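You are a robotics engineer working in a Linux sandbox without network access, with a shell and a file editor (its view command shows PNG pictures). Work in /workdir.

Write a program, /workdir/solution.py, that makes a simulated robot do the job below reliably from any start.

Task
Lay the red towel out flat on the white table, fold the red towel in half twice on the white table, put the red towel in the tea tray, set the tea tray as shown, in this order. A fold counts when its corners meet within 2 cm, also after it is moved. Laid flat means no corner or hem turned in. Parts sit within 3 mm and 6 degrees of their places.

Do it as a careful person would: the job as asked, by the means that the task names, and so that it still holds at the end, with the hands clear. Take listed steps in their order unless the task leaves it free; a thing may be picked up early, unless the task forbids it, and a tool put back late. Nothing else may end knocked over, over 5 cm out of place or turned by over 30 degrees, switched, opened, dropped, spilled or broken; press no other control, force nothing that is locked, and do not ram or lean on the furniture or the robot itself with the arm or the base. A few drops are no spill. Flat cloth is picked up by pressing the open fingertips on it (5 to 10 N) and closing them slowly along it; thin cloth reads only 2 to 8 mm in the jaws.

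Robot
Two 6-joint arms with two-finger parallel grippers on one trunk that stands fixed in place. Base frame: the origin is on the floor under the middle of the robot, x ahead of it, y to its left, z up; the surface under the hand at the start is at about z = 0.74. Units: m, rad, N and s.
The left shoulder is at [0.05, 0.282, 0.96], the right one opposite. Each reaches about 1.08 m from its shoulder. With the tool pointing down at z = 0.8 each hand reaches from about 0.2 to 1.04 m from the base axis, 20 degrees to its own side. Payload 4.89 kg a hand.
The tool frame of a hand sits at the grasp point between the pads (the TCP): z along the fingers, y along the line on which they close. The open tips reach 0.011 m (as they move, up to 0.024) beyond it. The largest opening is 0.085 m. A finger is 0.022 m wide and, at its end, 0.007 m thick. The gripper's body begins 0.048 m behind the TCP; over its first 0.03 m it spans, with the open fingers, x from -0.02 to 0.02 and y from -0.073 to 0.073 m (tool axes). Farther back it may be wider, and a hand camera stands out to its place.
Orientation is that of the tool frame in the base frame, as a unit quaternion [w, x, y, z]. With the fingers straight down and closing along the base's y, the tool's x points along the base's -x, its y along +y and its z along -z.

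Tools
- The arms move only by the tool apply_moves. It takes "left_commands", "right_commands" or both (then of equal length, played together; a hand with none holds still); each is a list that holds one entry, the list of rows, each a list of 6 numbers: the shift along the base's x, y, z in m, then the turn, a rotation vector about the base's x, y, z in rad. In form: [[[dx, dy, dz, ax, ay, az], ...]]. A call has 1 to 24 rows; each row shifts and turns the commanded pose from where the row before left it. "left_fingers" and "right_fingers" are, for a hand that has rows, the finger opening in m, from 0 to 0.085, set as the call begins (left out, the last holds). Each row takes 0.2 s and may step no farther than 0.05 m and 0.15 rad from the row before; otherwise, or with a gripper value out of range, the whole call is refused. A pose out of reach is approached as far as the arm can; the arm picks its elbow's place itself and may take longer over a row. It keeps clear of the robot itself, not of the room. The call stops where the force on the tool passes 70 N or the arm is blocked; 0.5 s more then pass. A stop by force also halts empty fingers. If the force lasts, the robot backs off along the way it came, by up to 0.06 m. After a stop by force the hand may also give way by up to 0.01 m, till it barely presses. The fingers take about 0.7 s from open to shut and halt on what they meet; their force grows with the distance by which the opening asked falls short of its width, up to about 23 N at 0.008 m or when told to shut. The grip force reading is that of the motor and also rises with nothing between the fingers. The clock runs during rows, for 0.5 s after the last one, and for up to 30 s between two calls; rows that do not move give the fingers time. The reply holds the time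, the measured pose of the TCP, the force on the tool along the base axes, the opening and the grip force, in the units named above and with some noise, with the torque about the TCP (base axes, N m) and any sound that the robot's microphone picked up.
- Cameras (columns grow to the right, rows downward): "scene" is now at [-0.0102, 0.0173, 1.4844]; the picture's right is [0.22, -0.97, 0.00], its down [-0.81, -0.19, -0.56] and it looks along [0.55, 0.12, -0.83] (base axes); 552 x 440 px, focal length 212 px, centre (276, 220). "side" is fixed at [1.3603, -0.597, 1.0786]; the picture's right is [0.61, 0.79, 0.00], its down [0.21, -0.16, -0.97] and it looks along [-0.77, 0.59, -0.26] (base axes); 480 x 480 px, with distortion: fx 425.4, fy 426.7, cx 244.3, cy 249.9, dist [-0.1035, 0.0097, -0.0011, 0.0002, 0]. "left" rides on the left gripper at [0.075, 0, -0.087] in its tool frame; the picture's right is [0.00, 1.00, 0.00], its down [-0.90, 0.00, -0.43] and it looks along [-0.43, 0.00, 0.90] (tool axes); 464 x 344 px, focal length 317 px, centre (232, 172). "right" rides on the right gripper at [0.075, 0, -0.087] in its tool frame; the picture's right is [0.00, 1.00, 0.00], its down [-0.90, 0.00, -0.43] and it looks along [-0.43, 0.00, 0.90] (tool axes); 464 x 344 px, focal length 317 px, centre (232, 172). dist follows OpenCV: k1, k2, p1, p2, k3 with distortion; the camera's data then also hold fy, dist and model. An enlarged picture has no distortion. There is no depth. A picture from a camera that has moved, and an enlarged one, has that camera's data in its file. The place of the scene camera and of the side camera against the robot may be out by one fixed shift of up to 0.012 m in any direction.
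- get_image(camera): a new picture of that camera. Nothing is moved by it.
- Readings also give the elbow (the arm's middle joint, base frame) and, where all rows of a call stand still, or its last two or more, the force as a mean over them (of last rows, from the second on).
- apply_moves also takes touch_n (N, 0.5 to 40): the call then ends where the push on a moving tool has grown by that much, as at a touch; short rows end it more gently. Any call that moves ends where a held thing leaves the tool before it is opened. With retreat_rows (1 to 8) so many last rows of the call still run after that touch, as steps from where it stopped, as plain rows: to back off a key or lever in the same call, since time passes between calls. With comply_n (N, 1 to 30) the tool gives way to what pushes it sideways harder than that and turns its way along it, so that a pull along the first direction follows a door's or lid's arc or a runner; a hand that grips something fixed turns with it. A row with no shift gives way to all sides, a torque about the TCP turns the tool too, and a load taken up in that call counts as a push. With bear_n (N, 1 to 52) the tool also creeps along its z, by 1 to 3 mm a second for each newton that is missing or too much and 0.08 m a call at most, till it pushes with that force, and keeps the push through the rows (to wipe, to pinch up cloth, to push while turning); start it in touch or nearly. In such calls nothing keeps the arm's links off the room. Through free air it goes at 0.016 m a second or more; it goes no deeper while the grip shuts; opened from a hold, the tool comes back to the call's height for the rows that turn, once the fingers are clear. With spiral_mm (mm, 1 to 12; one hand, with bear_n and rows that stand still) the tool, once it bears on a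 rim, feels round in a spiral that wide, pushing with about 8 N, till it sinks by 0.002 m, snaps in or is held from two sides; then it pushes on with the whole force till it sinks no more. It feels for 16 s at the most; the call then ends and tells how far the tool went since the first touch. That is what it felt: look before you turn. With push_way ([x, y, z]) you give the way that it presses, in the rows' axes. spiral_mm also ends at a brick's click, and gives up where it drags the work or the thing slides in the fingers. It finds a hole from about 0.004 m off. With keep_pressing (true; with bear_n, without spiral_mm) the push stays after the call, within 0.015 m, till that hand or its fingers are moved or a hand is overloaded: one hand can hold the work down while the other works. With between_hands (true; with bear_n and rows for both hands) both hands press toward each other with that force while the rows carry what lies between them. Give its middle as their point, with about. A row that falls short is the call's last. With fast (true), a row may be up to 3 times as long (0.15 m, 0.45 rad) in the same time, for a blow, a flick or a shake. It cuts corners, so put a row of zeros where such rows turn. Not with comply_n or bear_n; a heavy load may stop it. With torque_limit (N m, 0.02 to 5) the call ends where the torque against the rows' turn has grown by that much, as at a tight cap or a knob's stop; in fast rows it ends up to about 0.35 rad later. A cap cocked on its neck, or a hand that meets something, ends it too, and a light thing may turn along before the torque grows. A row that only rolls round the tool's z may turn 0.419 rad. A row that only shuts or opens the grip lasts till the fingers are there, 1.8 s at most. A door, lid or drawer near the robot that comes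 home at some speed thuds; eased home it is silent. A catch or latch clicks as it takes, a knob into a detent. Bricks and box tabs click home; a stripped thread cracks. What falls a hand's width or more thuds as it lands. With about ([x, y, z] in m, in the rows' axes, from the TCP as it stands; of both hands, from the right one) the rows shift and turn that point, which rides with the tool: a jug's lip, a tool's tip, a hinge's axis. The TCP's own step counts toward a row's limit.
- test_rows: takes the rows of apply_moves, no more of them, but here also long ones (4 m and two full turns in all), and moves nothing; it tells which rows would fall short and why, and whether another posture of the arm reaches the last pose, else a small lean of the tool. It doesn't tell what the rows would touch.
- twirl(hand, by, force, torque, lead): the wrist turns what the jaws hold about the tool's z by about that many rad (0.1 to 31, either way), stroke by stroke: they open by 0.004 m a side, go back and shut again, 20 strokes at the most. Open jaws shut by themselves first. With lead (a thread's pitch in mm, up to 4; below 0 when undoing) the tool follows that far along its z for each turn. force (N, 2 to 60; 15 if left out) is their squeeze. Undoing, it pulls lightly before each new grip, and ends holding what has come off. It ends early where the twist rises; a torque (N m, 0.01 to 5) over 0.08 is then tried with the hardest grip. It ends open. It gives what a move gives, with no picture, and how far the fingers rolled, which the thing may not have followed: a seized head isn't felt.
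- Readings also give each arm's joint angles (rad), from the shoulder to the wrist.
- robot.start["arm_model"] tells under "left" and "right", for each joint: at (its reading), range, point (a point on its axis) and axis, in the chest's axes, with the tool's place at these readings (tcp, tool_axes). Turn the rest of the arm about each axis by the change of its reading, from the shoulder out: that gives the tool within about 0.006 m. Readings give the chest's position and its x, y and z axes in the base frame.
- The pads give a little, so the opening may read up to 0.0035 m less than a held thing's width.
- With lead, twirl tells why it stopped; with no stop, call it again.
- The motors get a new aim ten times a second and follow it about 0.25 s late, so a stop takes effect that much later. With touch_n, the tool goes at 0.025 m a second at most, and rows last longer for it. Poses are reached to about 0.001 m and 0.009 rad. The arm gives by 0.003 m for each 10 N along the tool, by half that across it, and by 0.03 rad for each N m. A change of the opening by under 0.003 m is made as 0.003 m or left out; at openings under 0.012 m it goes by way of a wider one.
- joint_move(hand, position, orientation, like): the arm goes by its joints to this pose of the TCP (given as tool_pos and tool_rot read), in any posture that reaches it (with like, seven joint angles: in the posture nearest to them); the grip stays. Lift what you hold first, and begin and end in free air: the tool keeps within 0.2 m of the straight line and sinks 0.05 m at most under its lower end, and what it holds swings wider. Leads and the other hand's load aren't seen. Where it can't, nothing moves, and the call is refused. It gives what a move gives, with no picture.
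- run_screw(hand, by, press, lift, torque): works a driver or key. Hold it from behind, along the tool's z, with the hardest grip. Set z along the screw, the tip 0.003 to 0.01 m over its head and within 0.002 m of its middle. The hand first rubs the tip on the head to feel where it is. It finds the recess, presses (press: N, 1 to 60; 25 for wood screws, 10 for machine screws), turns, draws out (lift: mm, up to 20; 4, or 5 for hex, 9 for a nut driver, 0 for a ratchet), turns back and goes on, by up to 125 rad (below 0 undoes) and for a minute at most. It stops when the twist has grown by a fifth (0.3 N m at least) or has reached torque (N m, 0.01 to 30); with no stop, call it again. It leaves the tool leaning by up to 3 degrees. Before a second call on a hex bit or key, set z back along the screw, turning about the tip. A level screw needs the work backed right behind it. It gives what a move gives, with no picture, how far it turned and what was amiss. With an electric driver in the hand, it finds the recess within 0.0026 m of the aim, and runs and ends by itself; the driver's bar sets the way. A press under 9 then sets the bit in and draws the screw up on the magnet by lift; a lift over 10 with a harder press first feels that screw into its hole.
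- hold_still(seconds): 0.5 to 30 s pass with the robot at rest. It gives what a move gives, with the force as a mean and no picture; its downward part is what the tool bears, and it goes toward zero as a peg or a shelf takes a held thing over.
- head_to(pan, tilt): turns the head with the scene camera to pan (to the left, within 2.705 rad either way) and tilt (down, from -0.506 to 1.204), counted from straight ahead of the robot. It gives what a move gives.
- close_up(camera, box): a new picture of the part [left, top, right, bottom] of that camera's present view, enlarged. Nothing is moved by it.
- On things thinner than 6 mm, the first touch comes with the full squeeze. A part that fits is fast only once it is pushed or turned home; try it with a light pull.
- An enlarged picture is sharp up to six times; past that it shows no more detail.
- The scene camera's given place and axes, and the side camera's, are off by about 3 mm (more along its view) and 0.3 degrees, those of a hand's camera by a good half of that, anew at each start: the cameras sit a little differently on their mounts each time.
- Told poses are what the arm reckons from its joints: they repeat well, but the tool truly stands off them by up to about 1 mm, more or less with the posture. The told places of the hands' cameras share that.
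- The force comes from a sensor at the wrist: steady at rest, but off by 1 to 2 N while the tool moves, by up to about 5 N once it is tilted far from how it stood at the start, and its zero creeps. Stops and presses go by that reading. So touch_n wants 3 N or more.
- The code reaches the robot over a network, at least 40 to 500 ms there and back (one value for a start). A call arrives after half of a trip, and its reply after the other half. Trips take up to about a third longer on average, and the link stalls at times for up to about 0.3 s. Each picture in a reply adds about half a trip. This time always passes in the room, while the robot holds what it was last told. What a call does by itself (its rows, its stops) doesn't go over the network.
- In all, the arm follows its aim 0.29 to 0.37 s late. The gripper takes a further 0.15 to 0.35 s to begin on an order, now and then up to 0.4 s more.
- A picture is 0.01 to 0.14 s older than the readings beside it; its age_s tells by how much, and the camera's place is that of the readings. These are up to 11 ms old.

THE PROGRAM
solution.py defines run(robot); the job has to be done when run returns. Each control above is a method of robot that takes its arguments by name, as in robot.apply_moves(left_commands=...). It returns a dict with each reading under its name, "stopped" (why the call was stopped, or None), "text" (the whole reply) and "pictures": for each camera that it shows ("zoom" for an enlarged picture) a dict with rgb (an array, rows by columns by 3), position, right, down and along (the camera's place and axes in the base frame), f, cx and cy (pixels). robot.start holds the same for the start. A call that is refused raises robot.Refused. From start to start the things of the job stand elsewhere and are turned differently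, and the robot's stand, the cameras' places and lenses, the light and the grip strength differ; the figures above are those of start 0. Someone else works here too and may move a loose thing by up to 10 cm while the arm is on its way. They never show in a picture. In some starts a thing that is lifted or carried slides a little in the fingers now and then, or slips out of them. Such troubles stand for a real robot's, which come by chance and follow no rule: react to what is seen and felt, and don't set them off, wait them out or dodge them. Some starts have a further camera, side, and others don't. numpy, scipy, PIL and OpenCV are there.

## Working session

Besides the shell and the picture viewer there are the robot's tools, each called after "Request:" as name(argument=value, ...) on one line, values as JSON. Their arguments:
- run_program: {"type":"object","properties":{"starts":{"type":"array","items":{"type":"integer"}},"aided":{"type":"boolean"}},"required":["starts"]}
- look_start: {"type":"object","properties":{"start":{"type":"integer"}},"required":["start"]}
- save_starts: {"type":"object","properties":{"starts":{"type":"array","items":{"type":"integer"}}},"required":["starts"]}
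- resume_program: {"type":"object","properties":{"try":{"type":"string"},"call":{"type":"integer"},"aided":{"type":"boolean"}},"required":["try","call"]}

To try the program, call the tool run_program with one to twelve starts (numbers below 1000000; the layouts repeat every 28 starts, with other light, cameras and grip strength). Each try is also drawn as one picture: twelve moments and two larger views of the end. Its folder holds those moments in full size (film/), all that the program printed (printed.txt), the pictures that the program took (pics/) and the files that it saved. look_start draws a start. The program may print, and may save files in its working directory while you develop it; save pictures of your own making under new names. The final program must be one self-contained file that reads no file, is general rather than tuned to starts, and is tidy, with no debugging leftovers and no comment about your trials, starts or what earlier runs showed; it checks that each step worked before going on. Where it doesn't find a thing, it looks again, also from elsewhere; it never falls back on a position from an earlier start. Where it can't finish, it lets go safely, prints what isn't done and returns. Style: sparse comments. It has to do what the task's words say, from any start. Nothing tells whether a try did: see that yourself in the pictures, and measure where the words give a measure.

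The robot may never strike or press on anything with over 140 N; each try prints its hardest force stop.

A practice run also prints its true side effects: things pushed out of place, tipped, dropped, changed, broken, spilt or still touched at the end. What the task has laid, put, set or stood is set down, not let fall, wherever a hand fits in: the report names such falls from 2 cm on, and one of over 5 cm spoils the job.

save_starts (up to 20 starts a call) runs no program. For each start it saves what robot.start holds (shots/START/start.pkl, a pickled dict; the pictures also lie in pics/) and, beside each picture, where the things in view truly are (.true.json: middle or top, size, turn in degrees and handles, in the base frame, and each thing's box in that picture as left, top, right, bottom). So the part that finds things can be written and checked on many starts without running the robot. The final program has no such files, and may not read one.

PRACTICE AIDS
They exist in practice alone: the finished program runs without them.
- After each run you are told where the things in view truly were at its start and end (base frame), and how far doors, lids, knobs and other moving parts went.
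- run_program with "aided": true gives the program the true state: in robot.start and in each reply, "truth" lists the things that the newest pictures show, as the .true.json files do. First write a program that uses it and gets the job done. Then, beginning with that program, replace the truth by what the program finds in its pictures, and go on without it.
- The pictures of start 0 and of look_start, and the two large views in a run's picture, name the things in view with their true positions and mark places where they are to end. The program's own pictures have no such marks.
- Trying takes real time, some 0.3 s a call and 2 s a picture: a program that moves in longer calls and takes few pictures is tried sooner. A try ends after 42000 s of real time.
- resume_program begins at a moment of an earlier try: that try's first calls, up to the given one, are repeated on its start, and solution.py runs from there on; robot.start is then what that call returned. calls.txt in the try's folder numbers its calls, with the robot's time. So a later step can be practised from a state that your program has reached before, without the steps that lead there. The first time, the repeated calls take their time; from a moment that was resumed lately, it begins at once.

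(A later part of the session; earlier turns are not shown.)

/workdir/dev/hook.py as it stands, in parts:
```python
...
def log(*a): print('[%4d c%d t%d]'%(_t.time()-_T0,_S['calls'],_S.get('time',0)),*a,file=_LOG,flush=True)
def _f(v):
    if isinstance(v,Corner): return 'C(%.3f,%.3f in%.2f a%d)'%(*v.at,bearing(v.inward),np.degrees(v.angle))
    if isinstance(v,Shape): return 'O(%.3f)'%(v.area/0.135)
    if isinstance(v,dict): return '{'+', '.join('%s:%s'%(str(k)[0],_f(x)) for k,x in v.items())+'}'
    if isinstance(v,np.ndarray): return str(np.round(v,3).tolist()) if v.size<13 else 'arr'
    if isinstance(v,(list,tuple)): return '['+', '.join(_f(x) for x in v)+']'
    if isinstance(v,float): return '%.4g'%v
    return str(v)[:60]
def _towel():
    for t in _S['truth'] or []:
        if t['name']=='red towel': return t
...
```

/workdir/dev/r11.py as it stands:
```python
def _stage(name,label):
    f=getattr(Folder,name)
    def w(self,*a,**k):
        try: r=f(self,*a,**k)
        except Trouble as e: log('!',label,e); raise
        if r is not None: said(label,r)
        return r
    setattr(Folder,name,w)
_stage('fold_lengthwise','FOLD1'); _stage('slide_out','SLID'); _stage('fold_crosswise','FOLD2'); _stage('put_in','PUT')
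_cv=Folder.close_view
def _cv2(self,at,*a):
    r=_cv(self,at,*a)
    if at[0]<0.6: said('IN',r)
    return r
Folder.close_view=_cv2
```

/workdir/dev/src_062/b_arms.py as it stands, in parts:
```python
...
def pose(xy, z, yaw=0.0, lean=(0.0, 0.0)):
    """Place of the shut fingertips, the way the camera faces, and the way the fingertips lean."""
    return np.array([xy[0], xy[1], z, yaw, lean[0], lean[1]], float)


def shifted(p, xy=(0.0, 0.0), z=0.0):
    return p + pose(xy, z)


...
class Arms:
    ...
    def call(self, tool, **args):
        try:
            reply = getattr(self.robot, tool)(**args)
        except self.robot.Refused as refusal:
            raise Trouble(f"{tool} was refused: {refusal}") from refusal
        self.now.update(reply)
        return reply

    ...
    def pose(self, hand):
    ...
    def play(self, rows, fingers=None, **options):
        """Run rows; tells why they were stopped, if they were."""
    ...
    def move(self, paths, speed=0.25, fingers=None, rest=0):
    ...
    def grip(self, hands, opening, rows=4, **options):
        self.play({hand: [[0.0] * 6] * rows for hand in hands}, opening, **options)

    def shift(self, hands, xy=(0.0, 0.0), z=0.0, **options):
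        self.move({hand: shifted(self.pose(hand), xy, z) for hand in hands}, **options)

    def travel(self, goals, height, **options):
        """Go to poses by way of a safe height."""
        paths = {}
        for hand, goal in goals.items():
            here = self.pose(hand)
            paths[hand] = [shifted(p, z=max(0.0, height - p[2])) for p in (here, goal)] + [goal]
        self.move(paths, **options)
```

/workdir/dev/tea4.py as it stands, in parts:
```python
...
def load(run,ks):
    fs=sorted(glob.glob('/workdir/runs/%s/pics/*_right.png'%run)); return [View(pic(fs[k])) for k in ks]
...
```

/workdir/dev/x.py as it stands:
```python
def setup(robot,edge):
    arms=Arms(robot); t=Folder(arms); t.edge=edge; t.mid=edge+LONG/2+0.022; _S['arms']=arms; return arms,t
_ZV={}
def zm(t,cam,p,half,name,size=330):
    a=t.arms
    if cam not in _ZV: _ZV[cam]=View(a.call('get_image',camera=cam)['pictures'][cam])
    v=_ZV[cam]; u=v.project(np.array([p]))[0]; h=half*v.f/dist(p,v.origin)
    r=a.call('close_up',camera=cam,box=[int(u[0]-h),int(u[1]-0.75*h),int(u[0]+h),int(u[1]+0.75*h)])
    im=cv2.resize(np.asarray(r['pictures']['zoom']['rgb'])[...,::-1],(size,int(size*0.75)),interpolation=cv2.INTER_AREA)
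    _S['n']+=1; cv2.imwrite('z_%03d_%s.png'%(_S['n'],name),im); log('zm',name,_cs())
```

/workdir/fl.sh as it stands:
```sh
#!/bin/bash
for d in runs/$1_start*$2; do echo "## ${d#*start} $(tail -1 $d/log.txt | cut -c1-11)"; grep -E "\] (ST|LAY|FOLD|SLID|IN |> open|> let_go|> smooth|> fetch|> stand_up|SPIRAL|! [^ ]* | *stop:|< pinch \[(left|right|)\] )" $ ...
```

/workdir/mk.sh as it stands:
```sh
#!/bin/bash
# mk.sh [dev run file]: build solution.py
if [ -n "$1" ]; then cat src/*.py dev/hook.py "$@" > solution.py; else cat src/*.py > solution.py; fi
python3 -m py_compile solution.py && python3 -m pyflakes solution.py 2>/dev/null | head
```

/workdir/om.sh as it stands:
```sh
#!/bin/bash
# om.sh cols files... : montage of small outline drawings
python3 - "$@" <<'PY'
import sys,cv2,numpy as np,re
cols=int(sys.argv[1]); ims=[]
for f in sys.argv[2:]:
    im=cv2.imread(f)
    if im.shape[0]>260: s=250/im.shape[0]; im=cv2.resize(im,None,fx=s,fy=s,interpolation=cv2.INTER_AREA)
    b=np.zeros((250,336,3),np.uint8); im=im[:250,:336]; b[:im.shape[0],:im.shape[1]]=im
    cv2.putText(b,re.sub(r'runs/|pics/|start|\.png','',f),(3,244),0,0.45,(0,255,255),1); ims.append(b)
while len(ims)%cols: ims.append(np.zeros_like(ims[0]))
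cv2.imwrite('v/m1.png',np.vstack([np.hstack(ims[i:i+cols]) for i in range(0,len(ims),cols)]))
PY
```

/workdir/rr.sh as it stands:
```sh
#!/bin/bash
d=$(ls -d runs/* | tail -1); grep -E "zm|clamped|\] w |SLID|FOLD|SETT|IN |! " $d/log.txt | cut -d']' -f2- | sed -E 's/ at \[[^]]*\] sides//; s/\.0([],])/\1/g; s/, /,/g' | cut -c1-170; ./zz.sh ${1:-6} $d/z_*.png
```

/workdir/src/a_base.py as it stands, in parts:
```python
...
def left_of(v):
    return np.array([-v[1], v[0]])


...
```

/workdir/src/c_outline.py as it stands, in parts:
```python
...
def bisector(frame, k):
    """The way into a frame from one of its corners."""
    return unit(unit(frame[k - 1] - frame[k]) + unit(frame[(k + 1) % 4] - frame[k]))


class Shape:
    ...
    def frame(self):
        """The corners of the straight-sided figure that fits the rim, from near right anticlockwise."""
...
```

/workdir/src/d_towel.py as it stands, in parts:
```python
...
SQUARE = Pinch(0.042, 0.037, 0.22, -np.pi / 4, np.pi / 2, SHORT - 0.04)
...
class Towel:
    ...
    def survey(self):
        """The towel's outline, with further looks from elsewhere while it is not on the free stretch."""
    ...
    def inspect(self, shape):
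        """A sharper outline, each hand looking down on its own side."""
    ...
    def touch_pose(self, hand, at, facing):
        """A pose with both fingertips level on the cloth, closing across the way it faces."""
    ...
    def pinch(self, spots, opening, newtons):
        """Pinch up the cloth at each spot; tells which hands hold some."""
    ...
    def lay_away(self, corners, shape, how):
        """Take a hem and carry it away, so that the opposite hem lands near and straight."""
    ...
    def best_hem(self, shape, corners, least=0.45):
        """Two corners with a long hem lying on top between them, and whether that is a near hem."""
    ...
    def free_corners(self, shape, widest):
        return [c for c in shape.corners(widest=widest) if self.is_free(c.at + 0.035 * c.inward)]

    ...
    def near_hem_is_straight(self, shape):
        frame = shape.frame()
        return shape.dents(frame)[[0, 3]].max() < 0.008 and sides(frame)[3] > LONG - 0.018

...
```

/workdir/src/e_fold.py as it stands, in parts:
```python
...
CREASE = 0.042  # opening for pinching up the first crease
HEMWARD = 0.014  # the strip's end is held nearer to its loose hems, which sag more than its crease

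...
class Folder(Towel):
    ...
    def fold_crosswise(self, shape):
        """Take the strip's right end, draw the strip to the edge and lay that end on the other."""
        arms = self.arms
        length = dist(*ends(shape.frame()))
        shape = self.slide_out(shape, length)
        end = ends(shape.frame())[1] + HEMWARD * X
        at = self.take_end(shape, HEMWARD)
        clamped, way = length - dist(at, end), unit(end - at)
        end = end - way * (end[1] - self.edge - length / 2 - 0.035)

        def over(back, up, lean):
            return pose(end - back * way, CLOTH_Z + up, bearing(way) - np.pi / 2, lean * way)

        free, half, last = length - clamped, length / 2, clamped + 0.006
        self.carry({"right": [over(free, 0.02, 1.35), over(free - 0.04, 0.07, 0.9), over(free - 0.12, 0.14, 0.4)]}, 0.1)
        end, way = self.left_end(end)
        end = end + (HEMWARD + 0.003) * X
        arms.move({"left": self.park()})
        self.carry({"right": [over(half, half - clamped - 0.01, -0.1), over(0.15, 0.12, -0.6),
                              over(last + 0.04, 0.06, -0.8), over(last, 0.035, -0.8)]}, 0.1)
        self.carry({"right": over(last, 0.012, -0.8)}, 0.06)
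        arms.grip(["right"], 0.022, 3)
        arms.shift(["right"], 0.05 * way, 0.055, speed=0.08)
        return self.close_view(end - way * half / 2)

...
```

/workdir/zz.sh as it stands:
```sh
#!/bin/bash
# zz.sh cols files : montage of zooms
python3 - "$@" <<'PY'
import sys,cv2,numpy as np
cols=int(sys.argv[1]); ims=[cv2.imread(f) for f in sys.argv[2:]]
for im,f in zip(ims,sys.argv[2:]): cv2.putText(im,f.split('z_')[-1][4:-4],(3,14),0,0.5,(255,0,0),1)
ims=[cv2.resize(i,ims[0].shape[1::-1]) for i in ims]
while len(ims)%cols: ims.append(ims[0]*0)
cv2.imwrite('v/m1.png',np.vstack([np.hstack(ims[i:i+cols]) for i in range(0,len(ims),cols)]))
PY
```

View /workdir/v/m1.png

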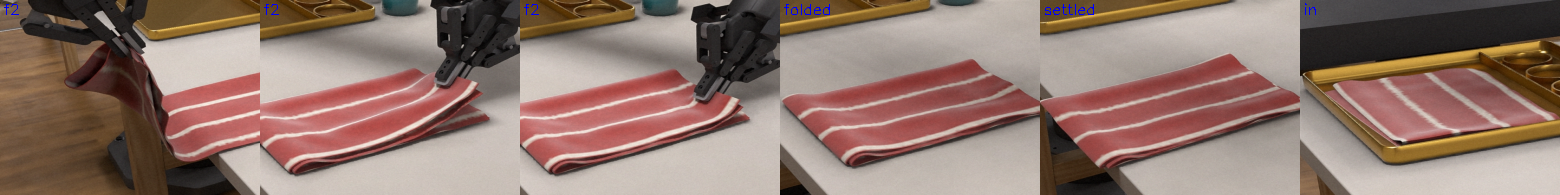

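```bash
cd /workdir; sed -i 's/^HEMWARD = 0.014/HEMWARD = 0.025/; s/end = end + (HEMWARD + 0.003) \* X/end = end + HEMWARD * X/' src/e_fold.py; ./fl.sh 066 | cut -c1-700
```

```text
## 136 [7445 c705 
c4 > open_out|pr|pl|c26 far|pl|c40 far|c55 > open_out|pr|pl|c77 far|pl|c91 over| [280,418,252,379] [3,3,4,2] in [43,30,0,0] z [1,7,4,1] d [198,387,225,343] b
c109 over| [246,426,266,453] [4,35,8,8] in [2,26,3,0] z [17,3,3,1] d [245,321,226,449] b
c127 over| [268,449,262,454] [5,1,1,1] in [1,5,0,1] z [8,7,2,1] d [216,449,230,456] G
c145 near| [313,451,313,455] [1,1,2,2] in [1,0,0,0] z [3,1,1,1] d [315,452,310,457] FLAT
c183 FOLD1 [156,457,153,454] [1,3,6,1] t754 D 455 458 2 3 457 456|c190 SLID [154,454,151,457] [0,2,3,1] t753 D 455 458 1 3 457 456|c193 ! FOLD2 the towel slipped out of the fingers|c193 > let_go|c197 over|c212 far|pr|p|pl|c241 over|c256 over| [282,374,268,411] [3,10,20,4] in [1,49,10,0] z [5,31,7,7] d [217,327,214,383] b
c274 over|c289 over| [270,397,255,409] [5,12,6,2] in [1,26,7,1] z [8,2,4,7] d [249,321,216,374] b
c307 over|c322 > open_out|pr|pl|pl|c356 far|pl|c370 far|c374    stop: stopped in row 7 (left hand): the arm was blocked (forearm on something outside)|c374 ! pinch stopped in row 7 (left hand): the arm was blocked (forearm on something outside)|c374 > let_go|c378 far|c382    stop: stopped in row 7 (left hand): the arm was blocked (forearm on something outside)|c382 ! pinch stopped in row 7 (left hand): the arm was blocked (forearm on something outside)|c382 > let_go|c386 far|c390    stop: stopped in row 6 (left hand): the arm was blocked (forearm on something outside)|c390 ! pinch stopped in row 6 (left hand): the arm was blocked (forearm on something outside)|c390 > let_go|c394 > open_out|p
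c435 over| [278,442,248,455] [2,5,4,3] in [1,0,3,1] z [8,22,3,1] d [247,444,205,452] G
c453 near| [318,450,310,457] [2,4,9,5] in [1,0,4,1] z [2,3,30,1] d [311,439,298,456] G
c476 over| [249,456,243,450] [4,11,5,25] in [1,15,0,22] z [1,3,3,1] d [181,447,183,422] b
c494 over|pr|pl| [275,457,207,453] [1,11,5,3] in [1,0,19,0] z [4,8,2,1] d [234,412,195,453] G
c519 near| [322,449,301,455] [1,7,24,5] in [1,1,11,1] z [2,5,26,1] d [311,424,271,454] G
c542 over| [281,447,232,448] [8,8,8,25] in [1,1,0,22] z [1,3,2,1] d [227,450,165,420] b
c560 over|c567    stop: stopped in row 2 (left hand): the held thing left the tool|pr|pl| [268,456,220,454] [1,4,7,3] in [1,0,30,0] z [2,11,2,1] d [228,409,196,455] G
c585 > open_out|pr|c592 ! open_out the right hand fell short|c592 > let_go|c597 > open_out|pr|pl|c619 far|pl|c633 far|pr|c646    stop: stopped in row 1 (left hand): the held thing left the tool|p|c654    stop: stopped in row 2 (left hand): the held thing left the tool|p|c655 > let_go|c660 > open_out|pr|pl|c682 far|pl|c696 far|
## 137 [1253 c149 
c4 > open_out|pr|pl|c26 far|pl| [307,409,291,453] [12,22,1,7] in [0,0,3,1] z [1,1,14,6] d [269,424,304,452] b
c43 over| [283,450,268,452] [3,2,7,1] in [0,1,4,0] z [1,8,4,1] d [251,447,218,456] G
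c61 near| [313,450,309,455] [3,2,0,1] in [0,0,0,0] z [1,1,1,1] d [315,453,313,454] FLAT
c98 FOLD1 [153,454,152,453] [3,2,4,4] t75 D 453 455 3 4 456 452|c105 SLID [151,453,151,455] [2,7,10,1] t755 D 447 456 3 15 457 446|c118 FOLD2 [157,227,154,230] [1,2,6,2] t758 D 7 12 4 14 9 3|c139 SLID [155,228,153,225] [1,2,4,3] t764 D 18 10 4 20 6 17|c149 IN [220,145,234,178] [8,1,7,13] t77 D 26 11 18 15 27 19|
## 138 [5936 c548 
c4 > open_out|pr|pl|c26 far|pl| [296,401,301,430] [26,17,2,12] in [15,4,0,0] z [1,1,19,1] d [195,424,289,426] b
c43 over| [235,451,271,451] [10,7,4,2] in [4,16,6,1] z [14,3,4,2] d [162,434,220,445] b
c61 over| [255,450,266,452] [4,6,6,5] in [0,17,0,0] z [1,16,3,3] d [202,438,233,454] G
c79 near| [309,453,316,454] [2,13,2,3] in [0,6,0,0] z [1,1,1,1] d [299,439,315,452] G
c101 over| [285,451,262,456] [10,5,2,4] in [5,0,4,0] z [13,4,3,2] d [243,452,213,446] b
c119 over| [261,447,262,456] [3,9,7,2] in [0,19,0,0] z [1,16,3,1] d [209,435,230,457] G
c137 near| [309,449,317,457] [3,13,2,1] in [0,6,0,0] z [1,1,2,1] d [299,436,312,457] G
c159 over| [284,453,265,455] [9,5,3,4] in [4,1,4,0] z [12,5,3,1] d [243,450,215,445] b
c177 > open_out|pr|c184 ! open_out the right hand fell short|c184 > let_go|c189 > open_out|pr|pl|pl|c223 far|pl|c237 > open_out|pr|c253    stop: stopped in row 2 (left hand): the held thing left the tool|p|pl|c266 far|pl|c280 far|c295 far|c310 over| [260,440,283,449] [9,32,3,3] in [2,35,1,1] z [13,3,3,7] d [234,353,246,440] b
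c328 over| [277,451,281,452] [3,13,12,3] in [1,31,1,0] z [1,14,16,1] d [228,421,232,455] G
c346 near| [311,449,315,456] [1,16,2,3] in [1,6,0,1] z [1,1,1,1] d [297,433,308,457] G
c368 over| [268,449,266,451] [10,2,3,4] in [4,2,3,1] z [14,3,3,4] d [224,448,215,441] b
c386 over| [281,444,279,456] [3,13,11,4] in [1,26,2,0] z [1,15,9,1] d [229,422,225,456] G
c404 > open_out|pr|c411 ! open_out the right hand fell short|c411 > let_go|c416 > open_out|pr|pl|pl|pl|c462 ! open_out no long hem came to lie bare|c462 > let_go|c468 > open_out|pr|c478 ! left_view the towel is not in sight|c478 ! open_out the towel is not in sight|c478 > let_go|c483 > open_out|pr|pl|c506 far|c521 over| [222,438,263,443] [20,24,5,3] in [2,36,0,0] z [26,5,2,1] d [157,411,221,427] b
c539 over|
## 139 [5812 c523 
c4 > open_out|pr|pl|c22 ! stretch the towel slipped out of the fingers|c22 ! open_out the towel slipped out of the fingers|c22 > let_go|c27 > open_out|pr|pl|c51 ! open_out a corner is not where it was|c51 > let_go|c58 > open_out|pr|pl|c80 far|pl| [290,367,300,387] [21,11,1,15] in [47,0,0,0] z [1,1,17,1] d [255,357,303,344] b
c97 over| [267,412,266,448] [51,14,6,1] in [39,24,2,0] z [1,17,3,7] d [183,359,236,382] b
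c115 over| [264,450,261,439] [19,8,9,4] in [16,6,0,0] z [1,3,2,1] d [182,447,222,425] b
c133 over| [260,453,263,453] [24,7,2,3] in [19,12,0,0] z [1,4,2,2] d [174,445,232,422] b
c151 over| [240,448,259,452] [3,16,7,4] in [1,43,0,0] z [1,2,2,1] d [188,412,227,452] G
c169 near| [313,448,315,457] [2,13,1,3] in [0,6,0,0] z [1,23,1,1] d [301,436,312,456] G
c191 over| [268,451,268,453] [16,3,1,3] in [10,4,0,0] z [1,4,3,1] d [213,451,233,434] b
c209 over| [279,447,259,456] [5,7,1,5] in [0,14,0,0] z [1,3,2,1] d [250,438,223,454] G
c227 > open_out|pr|c234 ! open_out the right hand fell short|c234 > let_go|c239 > open_out|p|pr|pl|c268 far|pl| [293,414,322,447] [25,13,4,22] in [17,1,0,0] z [8,3,14,1] d [262,409,304,413] b
c285 over| [228,455,259,448] [4,9,8,3] in [0,44,0,0] z [1,4,2,1] d [193,406,228,443] G
c303 near| [313,448,315,456] [3,21,2,4] in [0,13,0,0] z [1,19,2,1] d [293,426,307,456] G
c325 over| [266,452,270,452] [17,3,1,7] in [9,6,0,0] z [1,4,2,1] d [206,448,233,431] b
c343 over| [240,451,260,455] [3,7,6,5] in [0,41,0,0] z [1,2,2,1] d [194,422,228,452] G
c361 near| [312,449,316,457] [2,16,2,5] in [0,13,0,0] z [1,12,1,1] d [296,430,306,456] G
c383 over| [267,452,266,453] [16,4,1,6] in [8,5,0,0] z [1,3,3,1] d [205,448,230,435] b
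c401 over| [264,450,258,455] [2,12,6,5] in [0,33,0,0] z [1,2,4,1] d [221,426,227,455] G
c419 > open_out|pr|c426 ! open_out the right hand fell short|c426 > let_go|c431 > open_out|pr|pl|pl|pl|c477 ! open_out no long hem came to lie bare|c477 > let_go|c483 > open_out|pr|c493 ! open_out no long hem came to lie bare|c493 > let_go|c498 > open_out|pr|c508 ! open_out no long hem came to lie bare|c508 > let_go|c513 > open_out|pr|c523 ! open_out no long hem came to lie bare|c523 > let_go|
## 140 [1173 c149 
c4 > open_out|pr|pl|c26 far|pl| [308,393,292,436] [29,26,1,14] in [3,1,0,0] z [1,1,14,1] d [239,430,298,442] b
c43 over| [265,455,262,450] [1,7,1,1] in [0,5,4,0] z [1,3,3,1] d [214,446,212,456] G
c61 near| [316,452,312,454] [1,2,2,1] in [0,1,0,0] z [1,5,2,1] d [314,453,314,456] FLAT
c98 FOLD1 [152,454,153,454] [1,4,2,1] t751 D 455 453 3 7 452 456|c105 SLID [153,443,150,447] [1,5,1,1] t75 D 450 452 3 4 451 451|c118 FOLD2 [157,224,150,226] [0,1,1,2] t756 D 5 3 3 3 3 5|c139 SLID [157,225,151,225] [0,1,1,1] t755 D 6 3 3 3 3 6|c149 IN [226,153,227,158] [0,1,1,5] t761 D 12 3 8 4 10 6|
## 141 [1845 c201 
c4 > open_out|pr|pl|c26 far|pl| [307,425,300,388] [23,17,2,13] in [0,0,0,0] z [1,1,14,1] d [250,437,292,401] b
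c43 over| [253,417,256,405] [9,21,4,1] in [0,29,16,0] z [2,8,2,1] d [167,371,208,430] b
c61 over|c76 over| [265,453,258,416] [12,42,1,3] in [0,53,0,0] z [1,3,8,3] d [165,394,221,411] b
c94 over| [286,446,277,451] [5,2,1,3] in [0,0,0,0] z [1,5,8,1] d [247,447,249,454] G
c112 near| [319,451,317,452] [2,3,1,2] in [0,0,0,0] z [1,1,1,1] d [317,451,312,455] FLAT
c149 FOLD1 [158,451,155,454] [3,2,4,3] t753 D 452 455 4 3 453 454|c156 SLID [156,456,156,463] [1,1,4,1] t752 D 454 457 4 4 455 456|c169 FOLD2 [154,232,161,232] [2,2,7,9] t765 D 81 13 5 68 18 78|c190 SLID [155,220,161,224] [2,6,6,9] t765 D 81 12 5 68 17 78|c201 IN [228,156,229,149] [2,1,5,6] t765 D 16 10 3 16 9 13|
## 142 [2737 c279 
c4 > open_out|pr|pl|c26 far|pl| [303,402,286,434] [18,14,2,3] in [15,0,1,0] z [1,1,30,1] d [266,430,298,408] b
c43 over| [291,446,253,450] [2,6,7,3] in [0,4,3,0] z [1,16,3,1] d [256,442,223,454] G
c61 near|pr|pl| [322,451,301,452] [3,1,4,5] in [0,0,0,0] z [1,5,6,13] d [316,451,304,453] FLAT
c106 FOLD1 [154,451,150,452] [0,3,2,0] t751 D 457 450 11 5 456 451|c113 SLID [153,457,149,454] [1,2,2,2] t751 D 458 452 10 6 458 452|c121    stop: stopped in row 24 (right hand): the held thing left the tool|c121 ! FOLD2 stopped in row 24 (right hand): the held thing left the tool|c121 > let_go|c125 > open_out|pr|pl|c148 far|p|pl| [301,373,290,454] [21,3,3,16] in [0,0,0,0] z [1,13,5,8] d [281,422,269,454] b
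c172 over| [287,440,268,453] [4,2,9,2] in [0,0,0,0] z [5,3,15,1] d [246,446,220,453] G
c190 near| [320,447,311,455] [3,1,2,3] in [0,0,0,0] z [1,1,1,1] d [316,455,312,457] FLAT
c228 FOLD1 [157,453,153,451] [1,5,3,1] t75 D 456 457 3 4 460 453|c235 SLID [154,454,156,458] [0,2,3,0] t75 D 457 457 3 4 460 454|c248 FOLD2 [154,229,155,230] [1,0,3,4] t766 D 82 17 2 69 17 81|c269 SLID [152,223,157,229] [2,3,1,4] t764 D 81 7 2 76 7 80|c279 IN [230,150,228,156] [9,3,2,6] t774 D 56 6 6 52 6 54|
## 143 [8117 c743 
c4 > open_out|pr|pl|c26 far|pl| [240,416,318,409] [55,14,10,10] in [8,4,0,0] z [1,1,4,1] d [143,409,296,418] b
c43 over|c58 over| [230,452,269,450] [4,6,1,5] in [0,32,0,0] z [7,2,2,1] d [195,423,230,450] G
c76 near| [310,448,314,456] [1,14,2,3] in [0,4,0,0] z [3,22,1,1] d [299,436,311,457] G
c98 over| [273,449,278,454] [16,1,2,4] in [7,1,0,0] z [1,12,3,1] d [237,451,248,437] b
c116 over| [284,444,263,455] [3,4,1,5] in [0,0,0,0] z [5,2,3,1] d [247,450,226,455] G
c134 near| [311,448,314,456] [1,1,2,3] in [0,0,0,0] z [3,13,1,1] d [310,448,310,457] FLAT
c171 FOLD1 [154,453,154,452] [1,5,4,1] t757 D 448 457 3 17 455 450|c178 SLID [154,448,153,448] [0,1,5,1] t75 D 452 455 3 18 453 454|c191 FOLD2 [157,222,154,223] [7,1,2,1] t765 D 76 23 3 51 25 74|c212 SLID [157,225,154,225] [5,1,2,1] t763 D 73 15 3 62 13 72|c215 ! PUT the towel slipped out of the fingers|c215 > let_go|c219 > open_out|pr|pl|c241 far|pl|c255 > open_out|pr|pl|c277 far|pl|c291 far|c306 far|c321 far|c336 far|c351 far|c366 far|pr|p|p|c388 > let_go|c393 > open_out|pr|pl|c420    stop: stopped in row 1 (left hand): the held thing left the tool|pl|pl|c439 ! open_out no long hem came to lie bare|c439 > let_go|c445 > open_out|pr|pl|c467 far|pl| [259,402,271,438] [21,5,23,2] in [0,0,14,0]
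c484 over| [270,421,265,454] [6,21,5,24] in [0,0,1,12] z [3,34,18,13] d [220,420,200,429] b
c502 over|c517 over| [264,438,258,448] [6,11,2,19] in [0,4,0,8] z [1,15,7,14] d [212,445,219,430] b
c535 over| [266,451,203,448] [5,3,15,3] in [0,0,35,0] z [10,4,19,1] d [218,421,157,454] G
c553 near| [312,445,262,445] [2,6,10,4] in [0,0,5,0] z [9,1,1,1] d [313,437,228,452] G
c575 over|c590 over|c605 > open_out|pr|pl|c628 far|c643 over|c658 over| [246,442,226,452] [2,9,11,2] in [1,0,11,0] z [1,11,17,1] d [188,434,164,455] G
c676 near| [286,452,289,449] [2,4,12,1] in [3,0,5,0] z [1,2,1,1] d [274,440,262,455] G
c698 over| [261,446,255,451] [4,2,2,12] in [0,0,0,6] z [1,3,5,15] d [218,451,210,440] b
c716 over| [254,431,228,455] [2,4,6,4] in [2,0,7,0] z [1,23,18,6] d [218,433,193,454] G
c734 near|
```

```bash
cd /workdir; grep -n "c10[01] \|c98 \|c99 " runs/066_start138/log.txt | cut -c1-260; sed -n '96,103p' runs/066_start138/calls.txt | cut -c1-150
cat > dev/p.py <<'EOF'
def corner_truth(near):
    c=np.array(_towel()['own_corners']); return int(np.argmin(np.linalg.norm(c[:,:2]-near,axis=1)))
def zc(t,k,name,half=0.04):
    t.arms.call('get_image',camera='right'); c=np.array(_towel()['own_corners'])
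    zm(t,'side',c[k],half,name,260)
def run(robot):
    arms,t=setup(robot,-0.281)
    shape=t.survey(); k=corner_truth(np.array([1.0,-0.26])); zc(t,k,'lying')
    fr=shape.frame(); inward=bisector(fr,1)
    p=t.touch_pose('right',fr[1]+0.08*inward,inward)
    arms.travel({'right':shifted(p,z=0.1)},0.88,fingers=0.048); t.pinch({'right':p},0.048,8); zc(t,k,'pinched')
    arms.shift(['right'],(-0.05,0.03),0.08,rest=3); zc(t,k,'up')
    h=arms.pose('right')
    for dy in (1.0,-1.0):
        q=h.copy(); q[3]+=dy; arms.move({'right':q},rest=3); zc(t,k,'yaw%d'%dy)
    arms.move({'right':h})
    arms.play({'right':[[0,0,0.06,0,0,0],[0,0,-0.06,0,0,0]]*4+[[0]*6]*3},fast=True); zc(t,k,'shaken')
EOF
./mk.sh dev/r11.py dev/x.py dev/p.py
```

```text
40:[ 897 c98 t231] < survey O(1.051)  TRUE [[0.988, 0.2, 0.741], [0.673, 0.192, 0.741], [0.68, -0.26, 0.741], [0.979, -0.239, 0.741]] sides [315, 452, 299, 439] top 0.745 open 1.0
41:[ 902 c101 t235] < inspect O(1.055)  TRUE [[0.988, 0.2, 0.741], [0.673, 0.192, 0.741], [0.68, -0.26, 0.741], [0.979, -0.239, 0.741]] sides [315, 452, 299, 439] top 0.745 open 1.0
42:[ 902 c101 t235] ST [309, 453, 316, 454] [2, 13, 2, 3] in [0, 6, 0, 0] z [1, 1, 1, 1] d [299, 439, 315, 452] G
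43:[ 902 c101 t235] < best_hem [{l:C(0.670,0.189 in-0.69 a97), r:C(0.680,-0.259 in0.74 a98)}, True]  
44:[ 902 c101 t235] LAY over
96 227.0 s apply_moves
97 231.2 s apply_moves
98 231.3 s get_image
99 235.4 s apply_moves
100 235.5 s get_image
101 235.7 s get_image
102 238.9 s apply_moves
103 238.9 s get_image
```

Request:
resume_program(try="066_start138", call=101, aided=true)

```text
start 138: the program ran to its end; ended at 269 s after 25 calls; force stops 0; side effects: tt towel is still touched; picture: runs/073_start138/film.png
truly, at the start (base frame, m): red towel middle [0.93, -0.049, 0.768], its own corners [[0.955, -0.044, 0.741], [1.036, -0.049, 0.741], [0.87, -0.022, 0.755], [0.772, -0.105, 0.743]], 17% lying open; white table top [0.87, 0.085, 0.74], turned 0.0 degrees; tea tray top [0.395, -0.138, 0.744], turned 0.0 degrees; glass holder middle [0.288, 0.114, 0.755], turned -3.0 degrees; gold-rimmed tea glass middle [0.283, 0.198, 0.78], turned -164.0 degrees; glass holder middle [0.366, 0.104, 0.755], turned 1.0 degrees; gold-rimmed tea glass middle [0.368, 0.187, 0.78], turned 48.0 degrees; glass holder middle [0.435, 0.098, 0.755], turned 2.0 degrees; gold-rimmed tea glass middle [0.441, 0.179, 0.78], turned 3.0 degrees; sugar shaker middle [0.526, 0.164, 0.772], turned 147.0 degrees; tea tray leaflet middle [0.44, 0.344, 0.873], turned 0.0 degrees; tea tray middle [0.395, -0.095, 0.752], turned 0.0 degrees; upholstery button middle [0.52, 0.5, 0.806], turned 90.0 degrees; button press ram middle [0.36, 0.55, 0.896], slid to 0.0 (shut 0.0, open 0.042); button press lever middle [0.375, 0.582, 1.125], turned to -0.0 degrees (shut 0.0, open 80.0); upholstery button middle [0.52, 0.545, 0.806], turned 90.0 degrees
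truly, at the end (base frame, m): red towel middle [0.832, -0.039, 0.757], its own corners [[0.999, 0.15, 0.741], [0.687, 0.177, 0.741], [0.747, -0.265, 0.741], [0.915, -0.203, 0.824]], 73% lying open; white table top [0.87, 0.085, 0.74], turned 0.0 degrees; tea tray top [0.395, -0.138, 0.744], turned 0.0 degrees; glass holder middle [0.288, 0.114, 0.755], turned -3.0 degrees; gold-rimmed tea glass middle [0.283, 0.198, 0.78], turned -164.0 degrees; glass holder middle [0.366, 0.104, 0.755], turned 1.0 degrees; gold-rimmed tea glass middle [0.368, 0.187, 0.78], turned 48.0 degrees; glass holder middle [0.435, 0.098, 0.755], turned 2.0 degrees; gold-rimmed tea glass middle [0.441, 0.179, 0.78], turned 3.0 degrees; sugar shaker middle [0.526, 0.164, 0.772], turned 147.0 degrees; tea tray leaflet middle [0.44, 0.344, 0.873], turned 0.0 degrees; button press lever middle [0.375, 0.582, 1.125], turned to -0.0 degrees (shut 0.0, open 80.0); upholstery button middle [0.52, 0.5, 0.806], turned 90.0 degrees; upholstery button middle [0.52, 0.545, 0.806], turned 90.0 degrees; button press ram middle [0.36, 0.55, 0.896], slid to 0.0 (shut 0.0, open 0.042); fixings tray middle [0.66, 0.57, 0.82], turned 90.0 degrees
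truly, parts that move: button press ram slides from 0 (shut) to 42 (open) mm: 0 at the start, 0 to 0 on the way, 0 at the end; button press lever turns from 0 (shut) to 80 (open) degrees: -0 at the start, -0 to -0 on the way, -0 at the end
```

```bash
cd /workdir; ./rr.sh 6
```

```text
 zm lying (988,200,1) (673,192,1) (680,-260,1) (979,-239,1)
 < pinch [right] w 0.0851 0.0019 
 zm pinched (1000,177,1) (684,182,1) (708,-275,1) (978,-234,22)
 zm up (1001,165,1) (684,182,1) (712,-274,1) (922,-204,92)
 zm yaw1 (1001,158,1) (684,182,1) (716,-274,1) (933,-177,89)
 zm yaw-1 (1000,159,1) (684,182,1) (728,-271,1) (879,-208,83)
 zm shaken (999,150,1) (687,177,1) (747,-265,1) (915,-203,84)
```

View /workdir/v/m1.png

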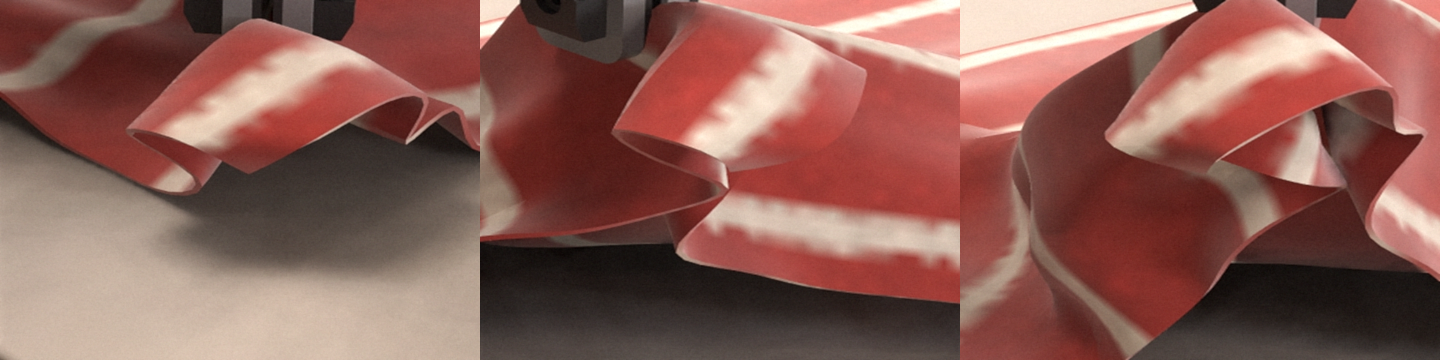

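```bash
cd /workdir; ls runs/073_start138/pics | head -40; python3 - <<'EOF'
import cv2,glob,numpy as np
fs=sorted(glob.glob('/workdir/runs/073_start138/pics/*zoom*.png'))
ims=[cv2.resize(cv2.imread(f),(480,360)) for f in fs]
print(fs and cv2.imread(fs[0]).shape)
cv2.imwrite('/workdir/v/m1.png',np.hstack([ims[1],ims[3],ims[5]]))
EOF
```

```text
130_right.json
130_right.png
132_right.json
132_right.png
133_right.json
133_right.png
134_side.json
134_side.png
135_zoom.json
135_zoom.png
142_right.json
142_right.png
143_zoom.json
143_zoom.png
145_right.json
145_right.png
146_zoom.json
146_zoom.png
148_right.json
148_right.png
149_zoom.json
149_zoom.png
152_right.json
152_right.png
153_zoom.json
153_zoom.png
156_right.json
156_right.png
157_zoom.json
157_zoom.png
(480, 480, 3)
```

View /workdir/v/m1.png

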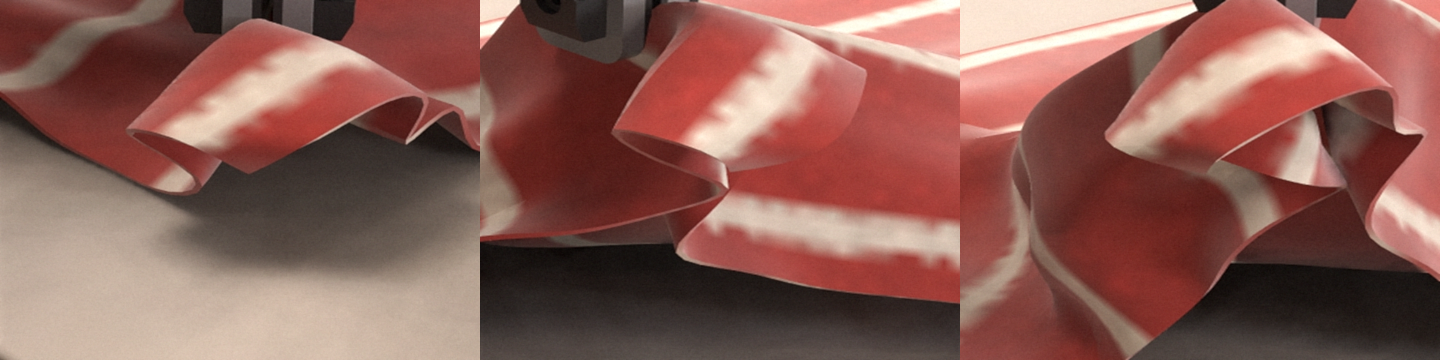

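```bash
cd /workdir; python3 - <<'EOF'
import glob,json,collections
H=collections.defaultdict(list)
for f in glob.glob('shots/*/pics/*scene*.true.json')+glob.glob('shots/*/*scene*.true.json'):
    d=json.load(open(f)); L=d if isinstance(d,list) else d.get('things',d)
    for t in L:
        if t.get('name')=='red towel':
            import numpy as np
            c=np.array(t['own_corners']); H[tuple((np.linalg.norm(c-np.roll(c,-1,0),axis=1)*200).round().astype(int)*5)].append(int(f.split('/')[1]))
for k,v in H.items(): print([int(a) for a in k],sorted(set(v)))
EOF
cat > dev/p.py <<'EOF'
def corner_truth(near):
    c=np.array(_towel()['own_corners']); return int(np.argmin(np.linalg.norm(c[:,:2]-near,axis=1)))
def zc(t,k,name,half=0.035):
    t.arms.call('get_image',camera='right'); c=np.array(_towel()['own_corners'])
    zm(t,'side',c[k],half,name,300)
def run(robot):
    arms,t=setup(robot,-0.281)
    shape=t.survey(); k=corner_truth(np.array([1.0,-0.26]))
    t.lay_away(t.best_hem(shape,t.free_corners(shape,2.6))[0],shape,SQUARE)
    shape=t.inspect(t.survey()); zc(t,k,'ontop')
    for inset,n in ((0.036,4),(0.026,8),(0.045,8)):
        fr=shape.frame(); inward=bisector(fr,0)
        p=t.touch_pose('right',fr[0]+inset*inward,left_of(inward)); log(_f(p))
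        arms.travel({'right':shifted(p,z=0.03)},0.86,fingers=0.0); arms.move({'right':shifted(p,z=0.003)},0.06)
        arms.grip(['right'],0.0,3,bear_n=n); zc(t,k,'down')
        for w in (0.03,0.06): arms.grip(['right'],w,3,bear_n=n)
        zc(t,k,'open')
        arms.shift(['right'],z=0.1); zc(t,k,'after')
        shape=t.inspect(t.survey())
        if t.near_hem_is_straight(shape): break
EOF
./mk.sh dev/r11.py dev/x.py dev/p.py; sed -i 's/SLID|FOLD|SETT/SLID|FOLD|SETT| ST /' rr.sh
```

```text
[80, 170, 130, 195] [0, 1, 2, 3, 4, 5, 6, 7, 8, 9, 10, 11, 12, 13, 14, 15, 16, 17, 18, 19, 20, 21, 22, 23, 24, 25, 26, 27, 28, 29, 30, 31, 32, 33, 34, 35, 56, 57, 58, 59]
```

Request:
resume_program(try="066_start138", call=101, aided=true)

```text
start 138: the program ran to its end; ended at 327 s after 57 calls; force stops 0; side effects: none; picture: runs/074_start138/film.png
truly, at the start (base frame, m): red towel middle [0.93, -0.049, 0.768], its own corners [[0.955, -0.044, 0.741], [1.036, -0.049, 0.741], [0.87, -0.022, 0.755], [0.772, -0.105, 0.743]], 17% lying open; white table top [0.87, 0.085, 0.74], turned 0.0 degrees; tea tray top [0.395, -0.138, 0.744], turned 0.0 degrees; glass holder middle [0.288, 0.114, 0.755], turned -3.0 degrees; gold-rimmed tea glass middle [0.283, 0.198, 0.78], turned -164.0 degrees; glass holder middle [0.366, 0.104, 0.755], turned 1.0 degrees; gold-rimmed tea glass middle [0.368, 0.187, 0.78], turned 48.0 degrees; glass holder middle [0.435, 0.098, 0.755], turned 2.0 degrees; gold-rimmed tea glass middle [0.441, 0.179, 0.78], turned 3.0 degrees; sugar shaker middle [0.526, 0.164, 0.772], turned 147.0 degrees; tea tray leaflet middle [0.44, 0.344, 0.873], turned 0.0 degrees; tea tray middle [0.395, -0.095, 0.752], turned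 0.0 degrees; upholstery button middle [0.52, 0.5, 0.806], turned 90.0 degrees; button press ram middle [0.36, 0.55, 0.896], slid to 0.0 (shut 0.0, open 0.042); button press lever middle [0.375, 0.582, 1.125], turned to -0.0 degrees (shut 0.0, open 80.0); upholstery button middle [0.52, 0.545, 0.806], turned 90.0 degrees
truly, at the end (base frame, m): red towel middle [0.879, -0.034, 0.742], its own corners [[0.737, 0.199, 0.742], [0.955, 0.183, 0.743], [0.974, -0.263, 0.745], [0.725, -0.252, 0.751]], 88% lying open; white table top [0.87, 0.085, 0.74], turned 0.0 degrees; tea tray top [0.395, -0.138, 0.744], turned 0.0 degrees; glass holder middle [0.288, 0.114, 0.755], turned -3.0 degrees; gold-rimmed tea glass middle [0.283, 0.198, 0.78], turned -164.0 degrees; glass holder middle [0.366, 0.104, 0.755], turned 1.0 degrees; gold-rimmed tea glass middle [0.368, 0.187, 0.78], turned 48.0 degrees; glass holder middle [0.435, 0.098, 0.755], turned 2.0 degrees; gold-rimmed tea glass middle [0.441, 0.179, 0.78], turned 3.0 degrees; sugar shaker middle [0.526, 0.164, 0.772], turned 147.0 degrees
truly, parts that move: button press ram slides from 0 (shut) to 42 (open) mm: 0 at the start, 0 to 0 on the way, 0 at the end; button press lever turns from 0 (shut) to 80 (open) degrees: -0 at the start, -0 to -0 on the way, -0 at the end
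```

```bash
cd /workdir; ./rr.sh 5
```

```text
 < pinch [left,right] w 0.0022 0.0030 
 ST [282,450,270,457] [10,3,5,3] in [5,0,6,0] z [12,5,3,2] d [242,446,213,447] b
 zm ontop (750,217,2) (963,202,3) (991,-244,5) (749,-230,12)
 zm down (750,217,2) (963,202,3) (991,-244,5) (749,-229,12)
 zm open (739,203,2) (956,186,3) (977,-260,5) (730,-246,12)
 zm after (739,203,2) (956,186,3) (977,-260,5) (733,-245,13)
 ST [283,450,274,456] [9,3,7,2] in [4,1,7,0] z [13,5,3,2] d [244,446,217,448] b
 zm down (739,203,2) (956,186,3) (977,-260,5) (731,-245,12)
 zm open (737,199,2) (955,183,3) (974,-263,5) (729,-248,11)
 zm after (737,199,2) (955,183,3) (974,-263,5) (725,-252,11)
 ST [281,452,278,451] [2,3,9,4] in [1,0,7,0] z [11,5,3,2] d [249,446,218,451] G
```

View /workdir/v/m1.png

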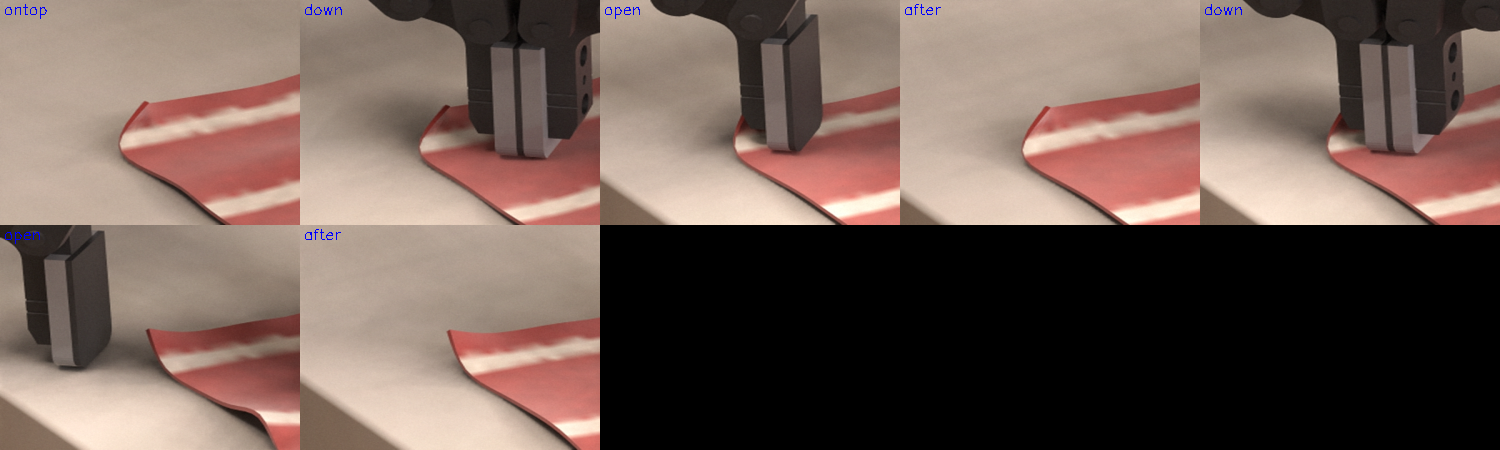

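```bash
cd /workdir; grep -E " c(17[0-9]|18[0-4]) " runs/066_start138/log.txt | cut -d']' -f2- | cut -c1-200; grep -E " c(22[7-9]|23[0-4]) " runs/066_start139/log.txt | cut -d']' -f2- | cut -c1-200;  grep -E " c(37[0-4]) " runs/066_start136/log.txt | cut -d']' -f2- | cut -c1-220; ls runs/066_start138 | head -8; ls runs/066_start138/o_* | wc -l; ./om.sh 5 $(ls runs/066_start138/o_* | head -10)
```

```text
 < survey O(0.930)  TRUE [[0.748, 0.212, 0.741], [0.963, 0.204, 0.743], [0.996, -0.245, 0.745], [0.753, -0.233, 0.752]] sides [215, 450, 243, 445] top 0.761 open 0.88
 < inspect O(0.923)  TRUE [[0.748, 0.212, 0.741], [0.963, 0.204, 0.743], [0.996, -0.245, 0.745], [0.753, -0.233, 0.752]] sides [215, 450, 243, 445] top 0.761 open 0.88
 ST [284, 453, 265, 455] [9, 5, 3, 4] in [4, 1, 4, 0] z [12, 5, 3, 1] d [243, 450, 215, 445] b
 > open_out O(0.923)
 > pinch {r:[0.788, -0.188, 0.742, 1.024, -0.0, -0.0]} 0.048 8
 < pinch [right] w 0.0851 0.0019 
 ! open_out the right hand fell short
 > let_go
 < inspect O(0.903)  TRUE [[0.973, 0.198, 0.742], [0.75, 0.203, 0.741], [0.736, -0.251, 0.741], [0.986, -0.24, 0.743]] sides [223, 454, 250, 438] top 0.762 open 0.85
 ST [279, 447, 259, 456] [5, 7, 1, 5] in [0, 14, 0, 0] z [1, 3, 2, 1] d [250, 438, 223, 454] G
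 > open_out O(0.903)
 > pinch {r:[0.779, -0.209, 0.742, 0.799, -0.0, -0.0]} 0.048 8
 < pinch [right] w 0.0847 0.0025 
 ! open_out the right hand fell short
 > let_go
 < survey O(0.611)  TRUE [[0.754, -0.172, 0.741], [1.023, -0.295, 0.741], [1.113, 0.082, 0.741], [1.054, 0.119, 0.76]] sides [295, 387, 72, 418] top 0.779 open 0.61
 < best_hem [{l:C(1.003,0.131 in-1.26 a144), r:C(0.753,-0.171 in0.28 a100)}, True]  
 LAY far
 > pinch {l:[1.054, 0.121, 0.742, -0.975, 0.949, 0.414], r:[0.814, -0.155, 0.742, 0.259, -0.0, -0.0]} 0.048 8
    stop: stopped in row 7 (left hand): the arm was blocked (forearm on something outside); the commanded pose is now th
 ! pinch stopped in row 7 (left hand): the arm was blocked (forearm on something outside); the commanded pose is now the measured one
 > let_go
calls.txt
film
film.png
log.txt
o_001_1.png
o_002_1.png
o_003_2.png
o_004_1.png
106
```

View /workdir/v/m1.png

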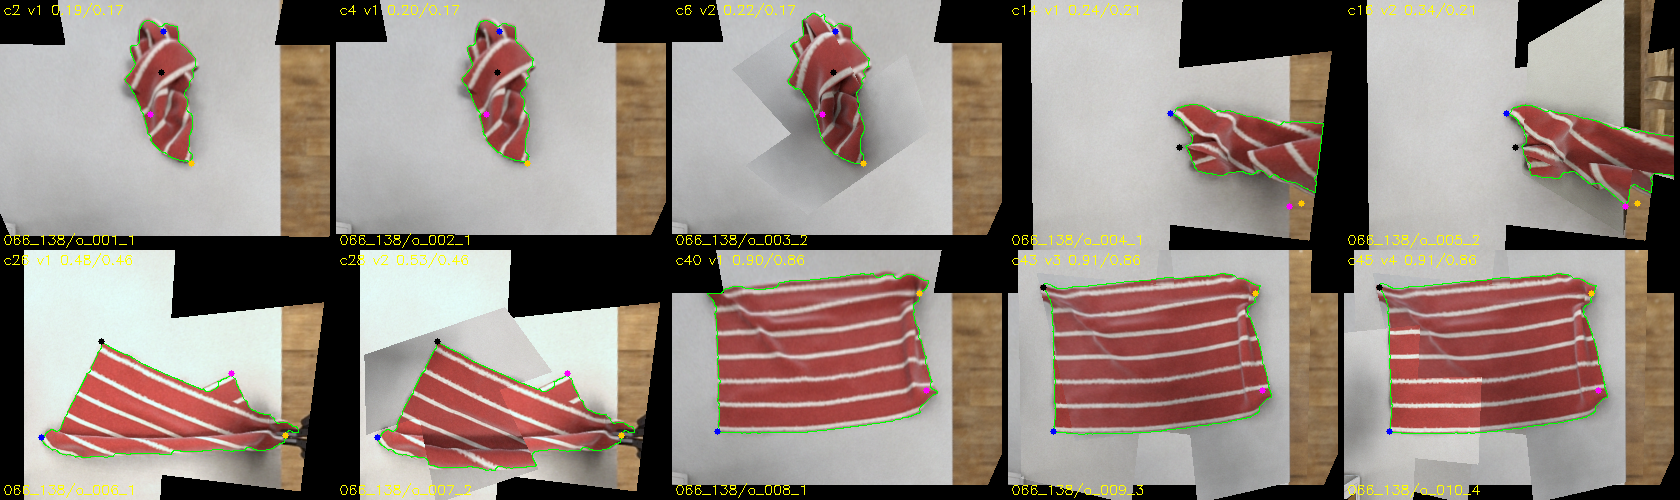

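```bash
cd /workdir; ./om.sh 5 $(ls runs/066_start139/o_* | tail -20); grep -E " c(4[3-9][0-9]) " runs/066_start139/log.txt | cut -d']' -f2- | grep -vE "survey|left_view" | cut -c1-130 | head -32
```

```text
 > open_out O(0.225)
 > pinch {r:[0.761, -0.048, 0.742, 0.162, -0.0, -0.0]} 0.048 8
 < pinch [right] w 0.0851 0.0025 
 > pinch {l:[0.769, -0.019, 0.742, -1.834, 0.0, 0.0]} 0.048 8
 < pinch [left] w 0.0032 0.0025 
 < stretch 0.4233 w 0.0032 0.0025 
 > pinch {l:[0.724, 0.142, 0.742, -1.932, 0.053, 0.14]} 0.048 8
 < pinch [left] w 0.0032 0.0025 
 < stretch 0.4244 w 0.0032 0.0025 
 > pinch {l:[0.726, 0.142, 0.742, -1.874, 0.045, 0.143]} 0.048 8
 < pinch [left] w 0.0032 0.0025 
 < stretch 0.4237 w 0.0032 0.0025 
 ! open_out no long hem came to lie bare
 > let_go
 > open_out O(0.213)
 > pinch {r:[0.693, -0.056, 0.742, -0.95, -0.0, 0.0]} 0.048 8
 < pinch [right] w 0.0851 0.0029 
 ! open_out no long hem came to lie bare
 > let_go
 > open_out O(0.177)
```

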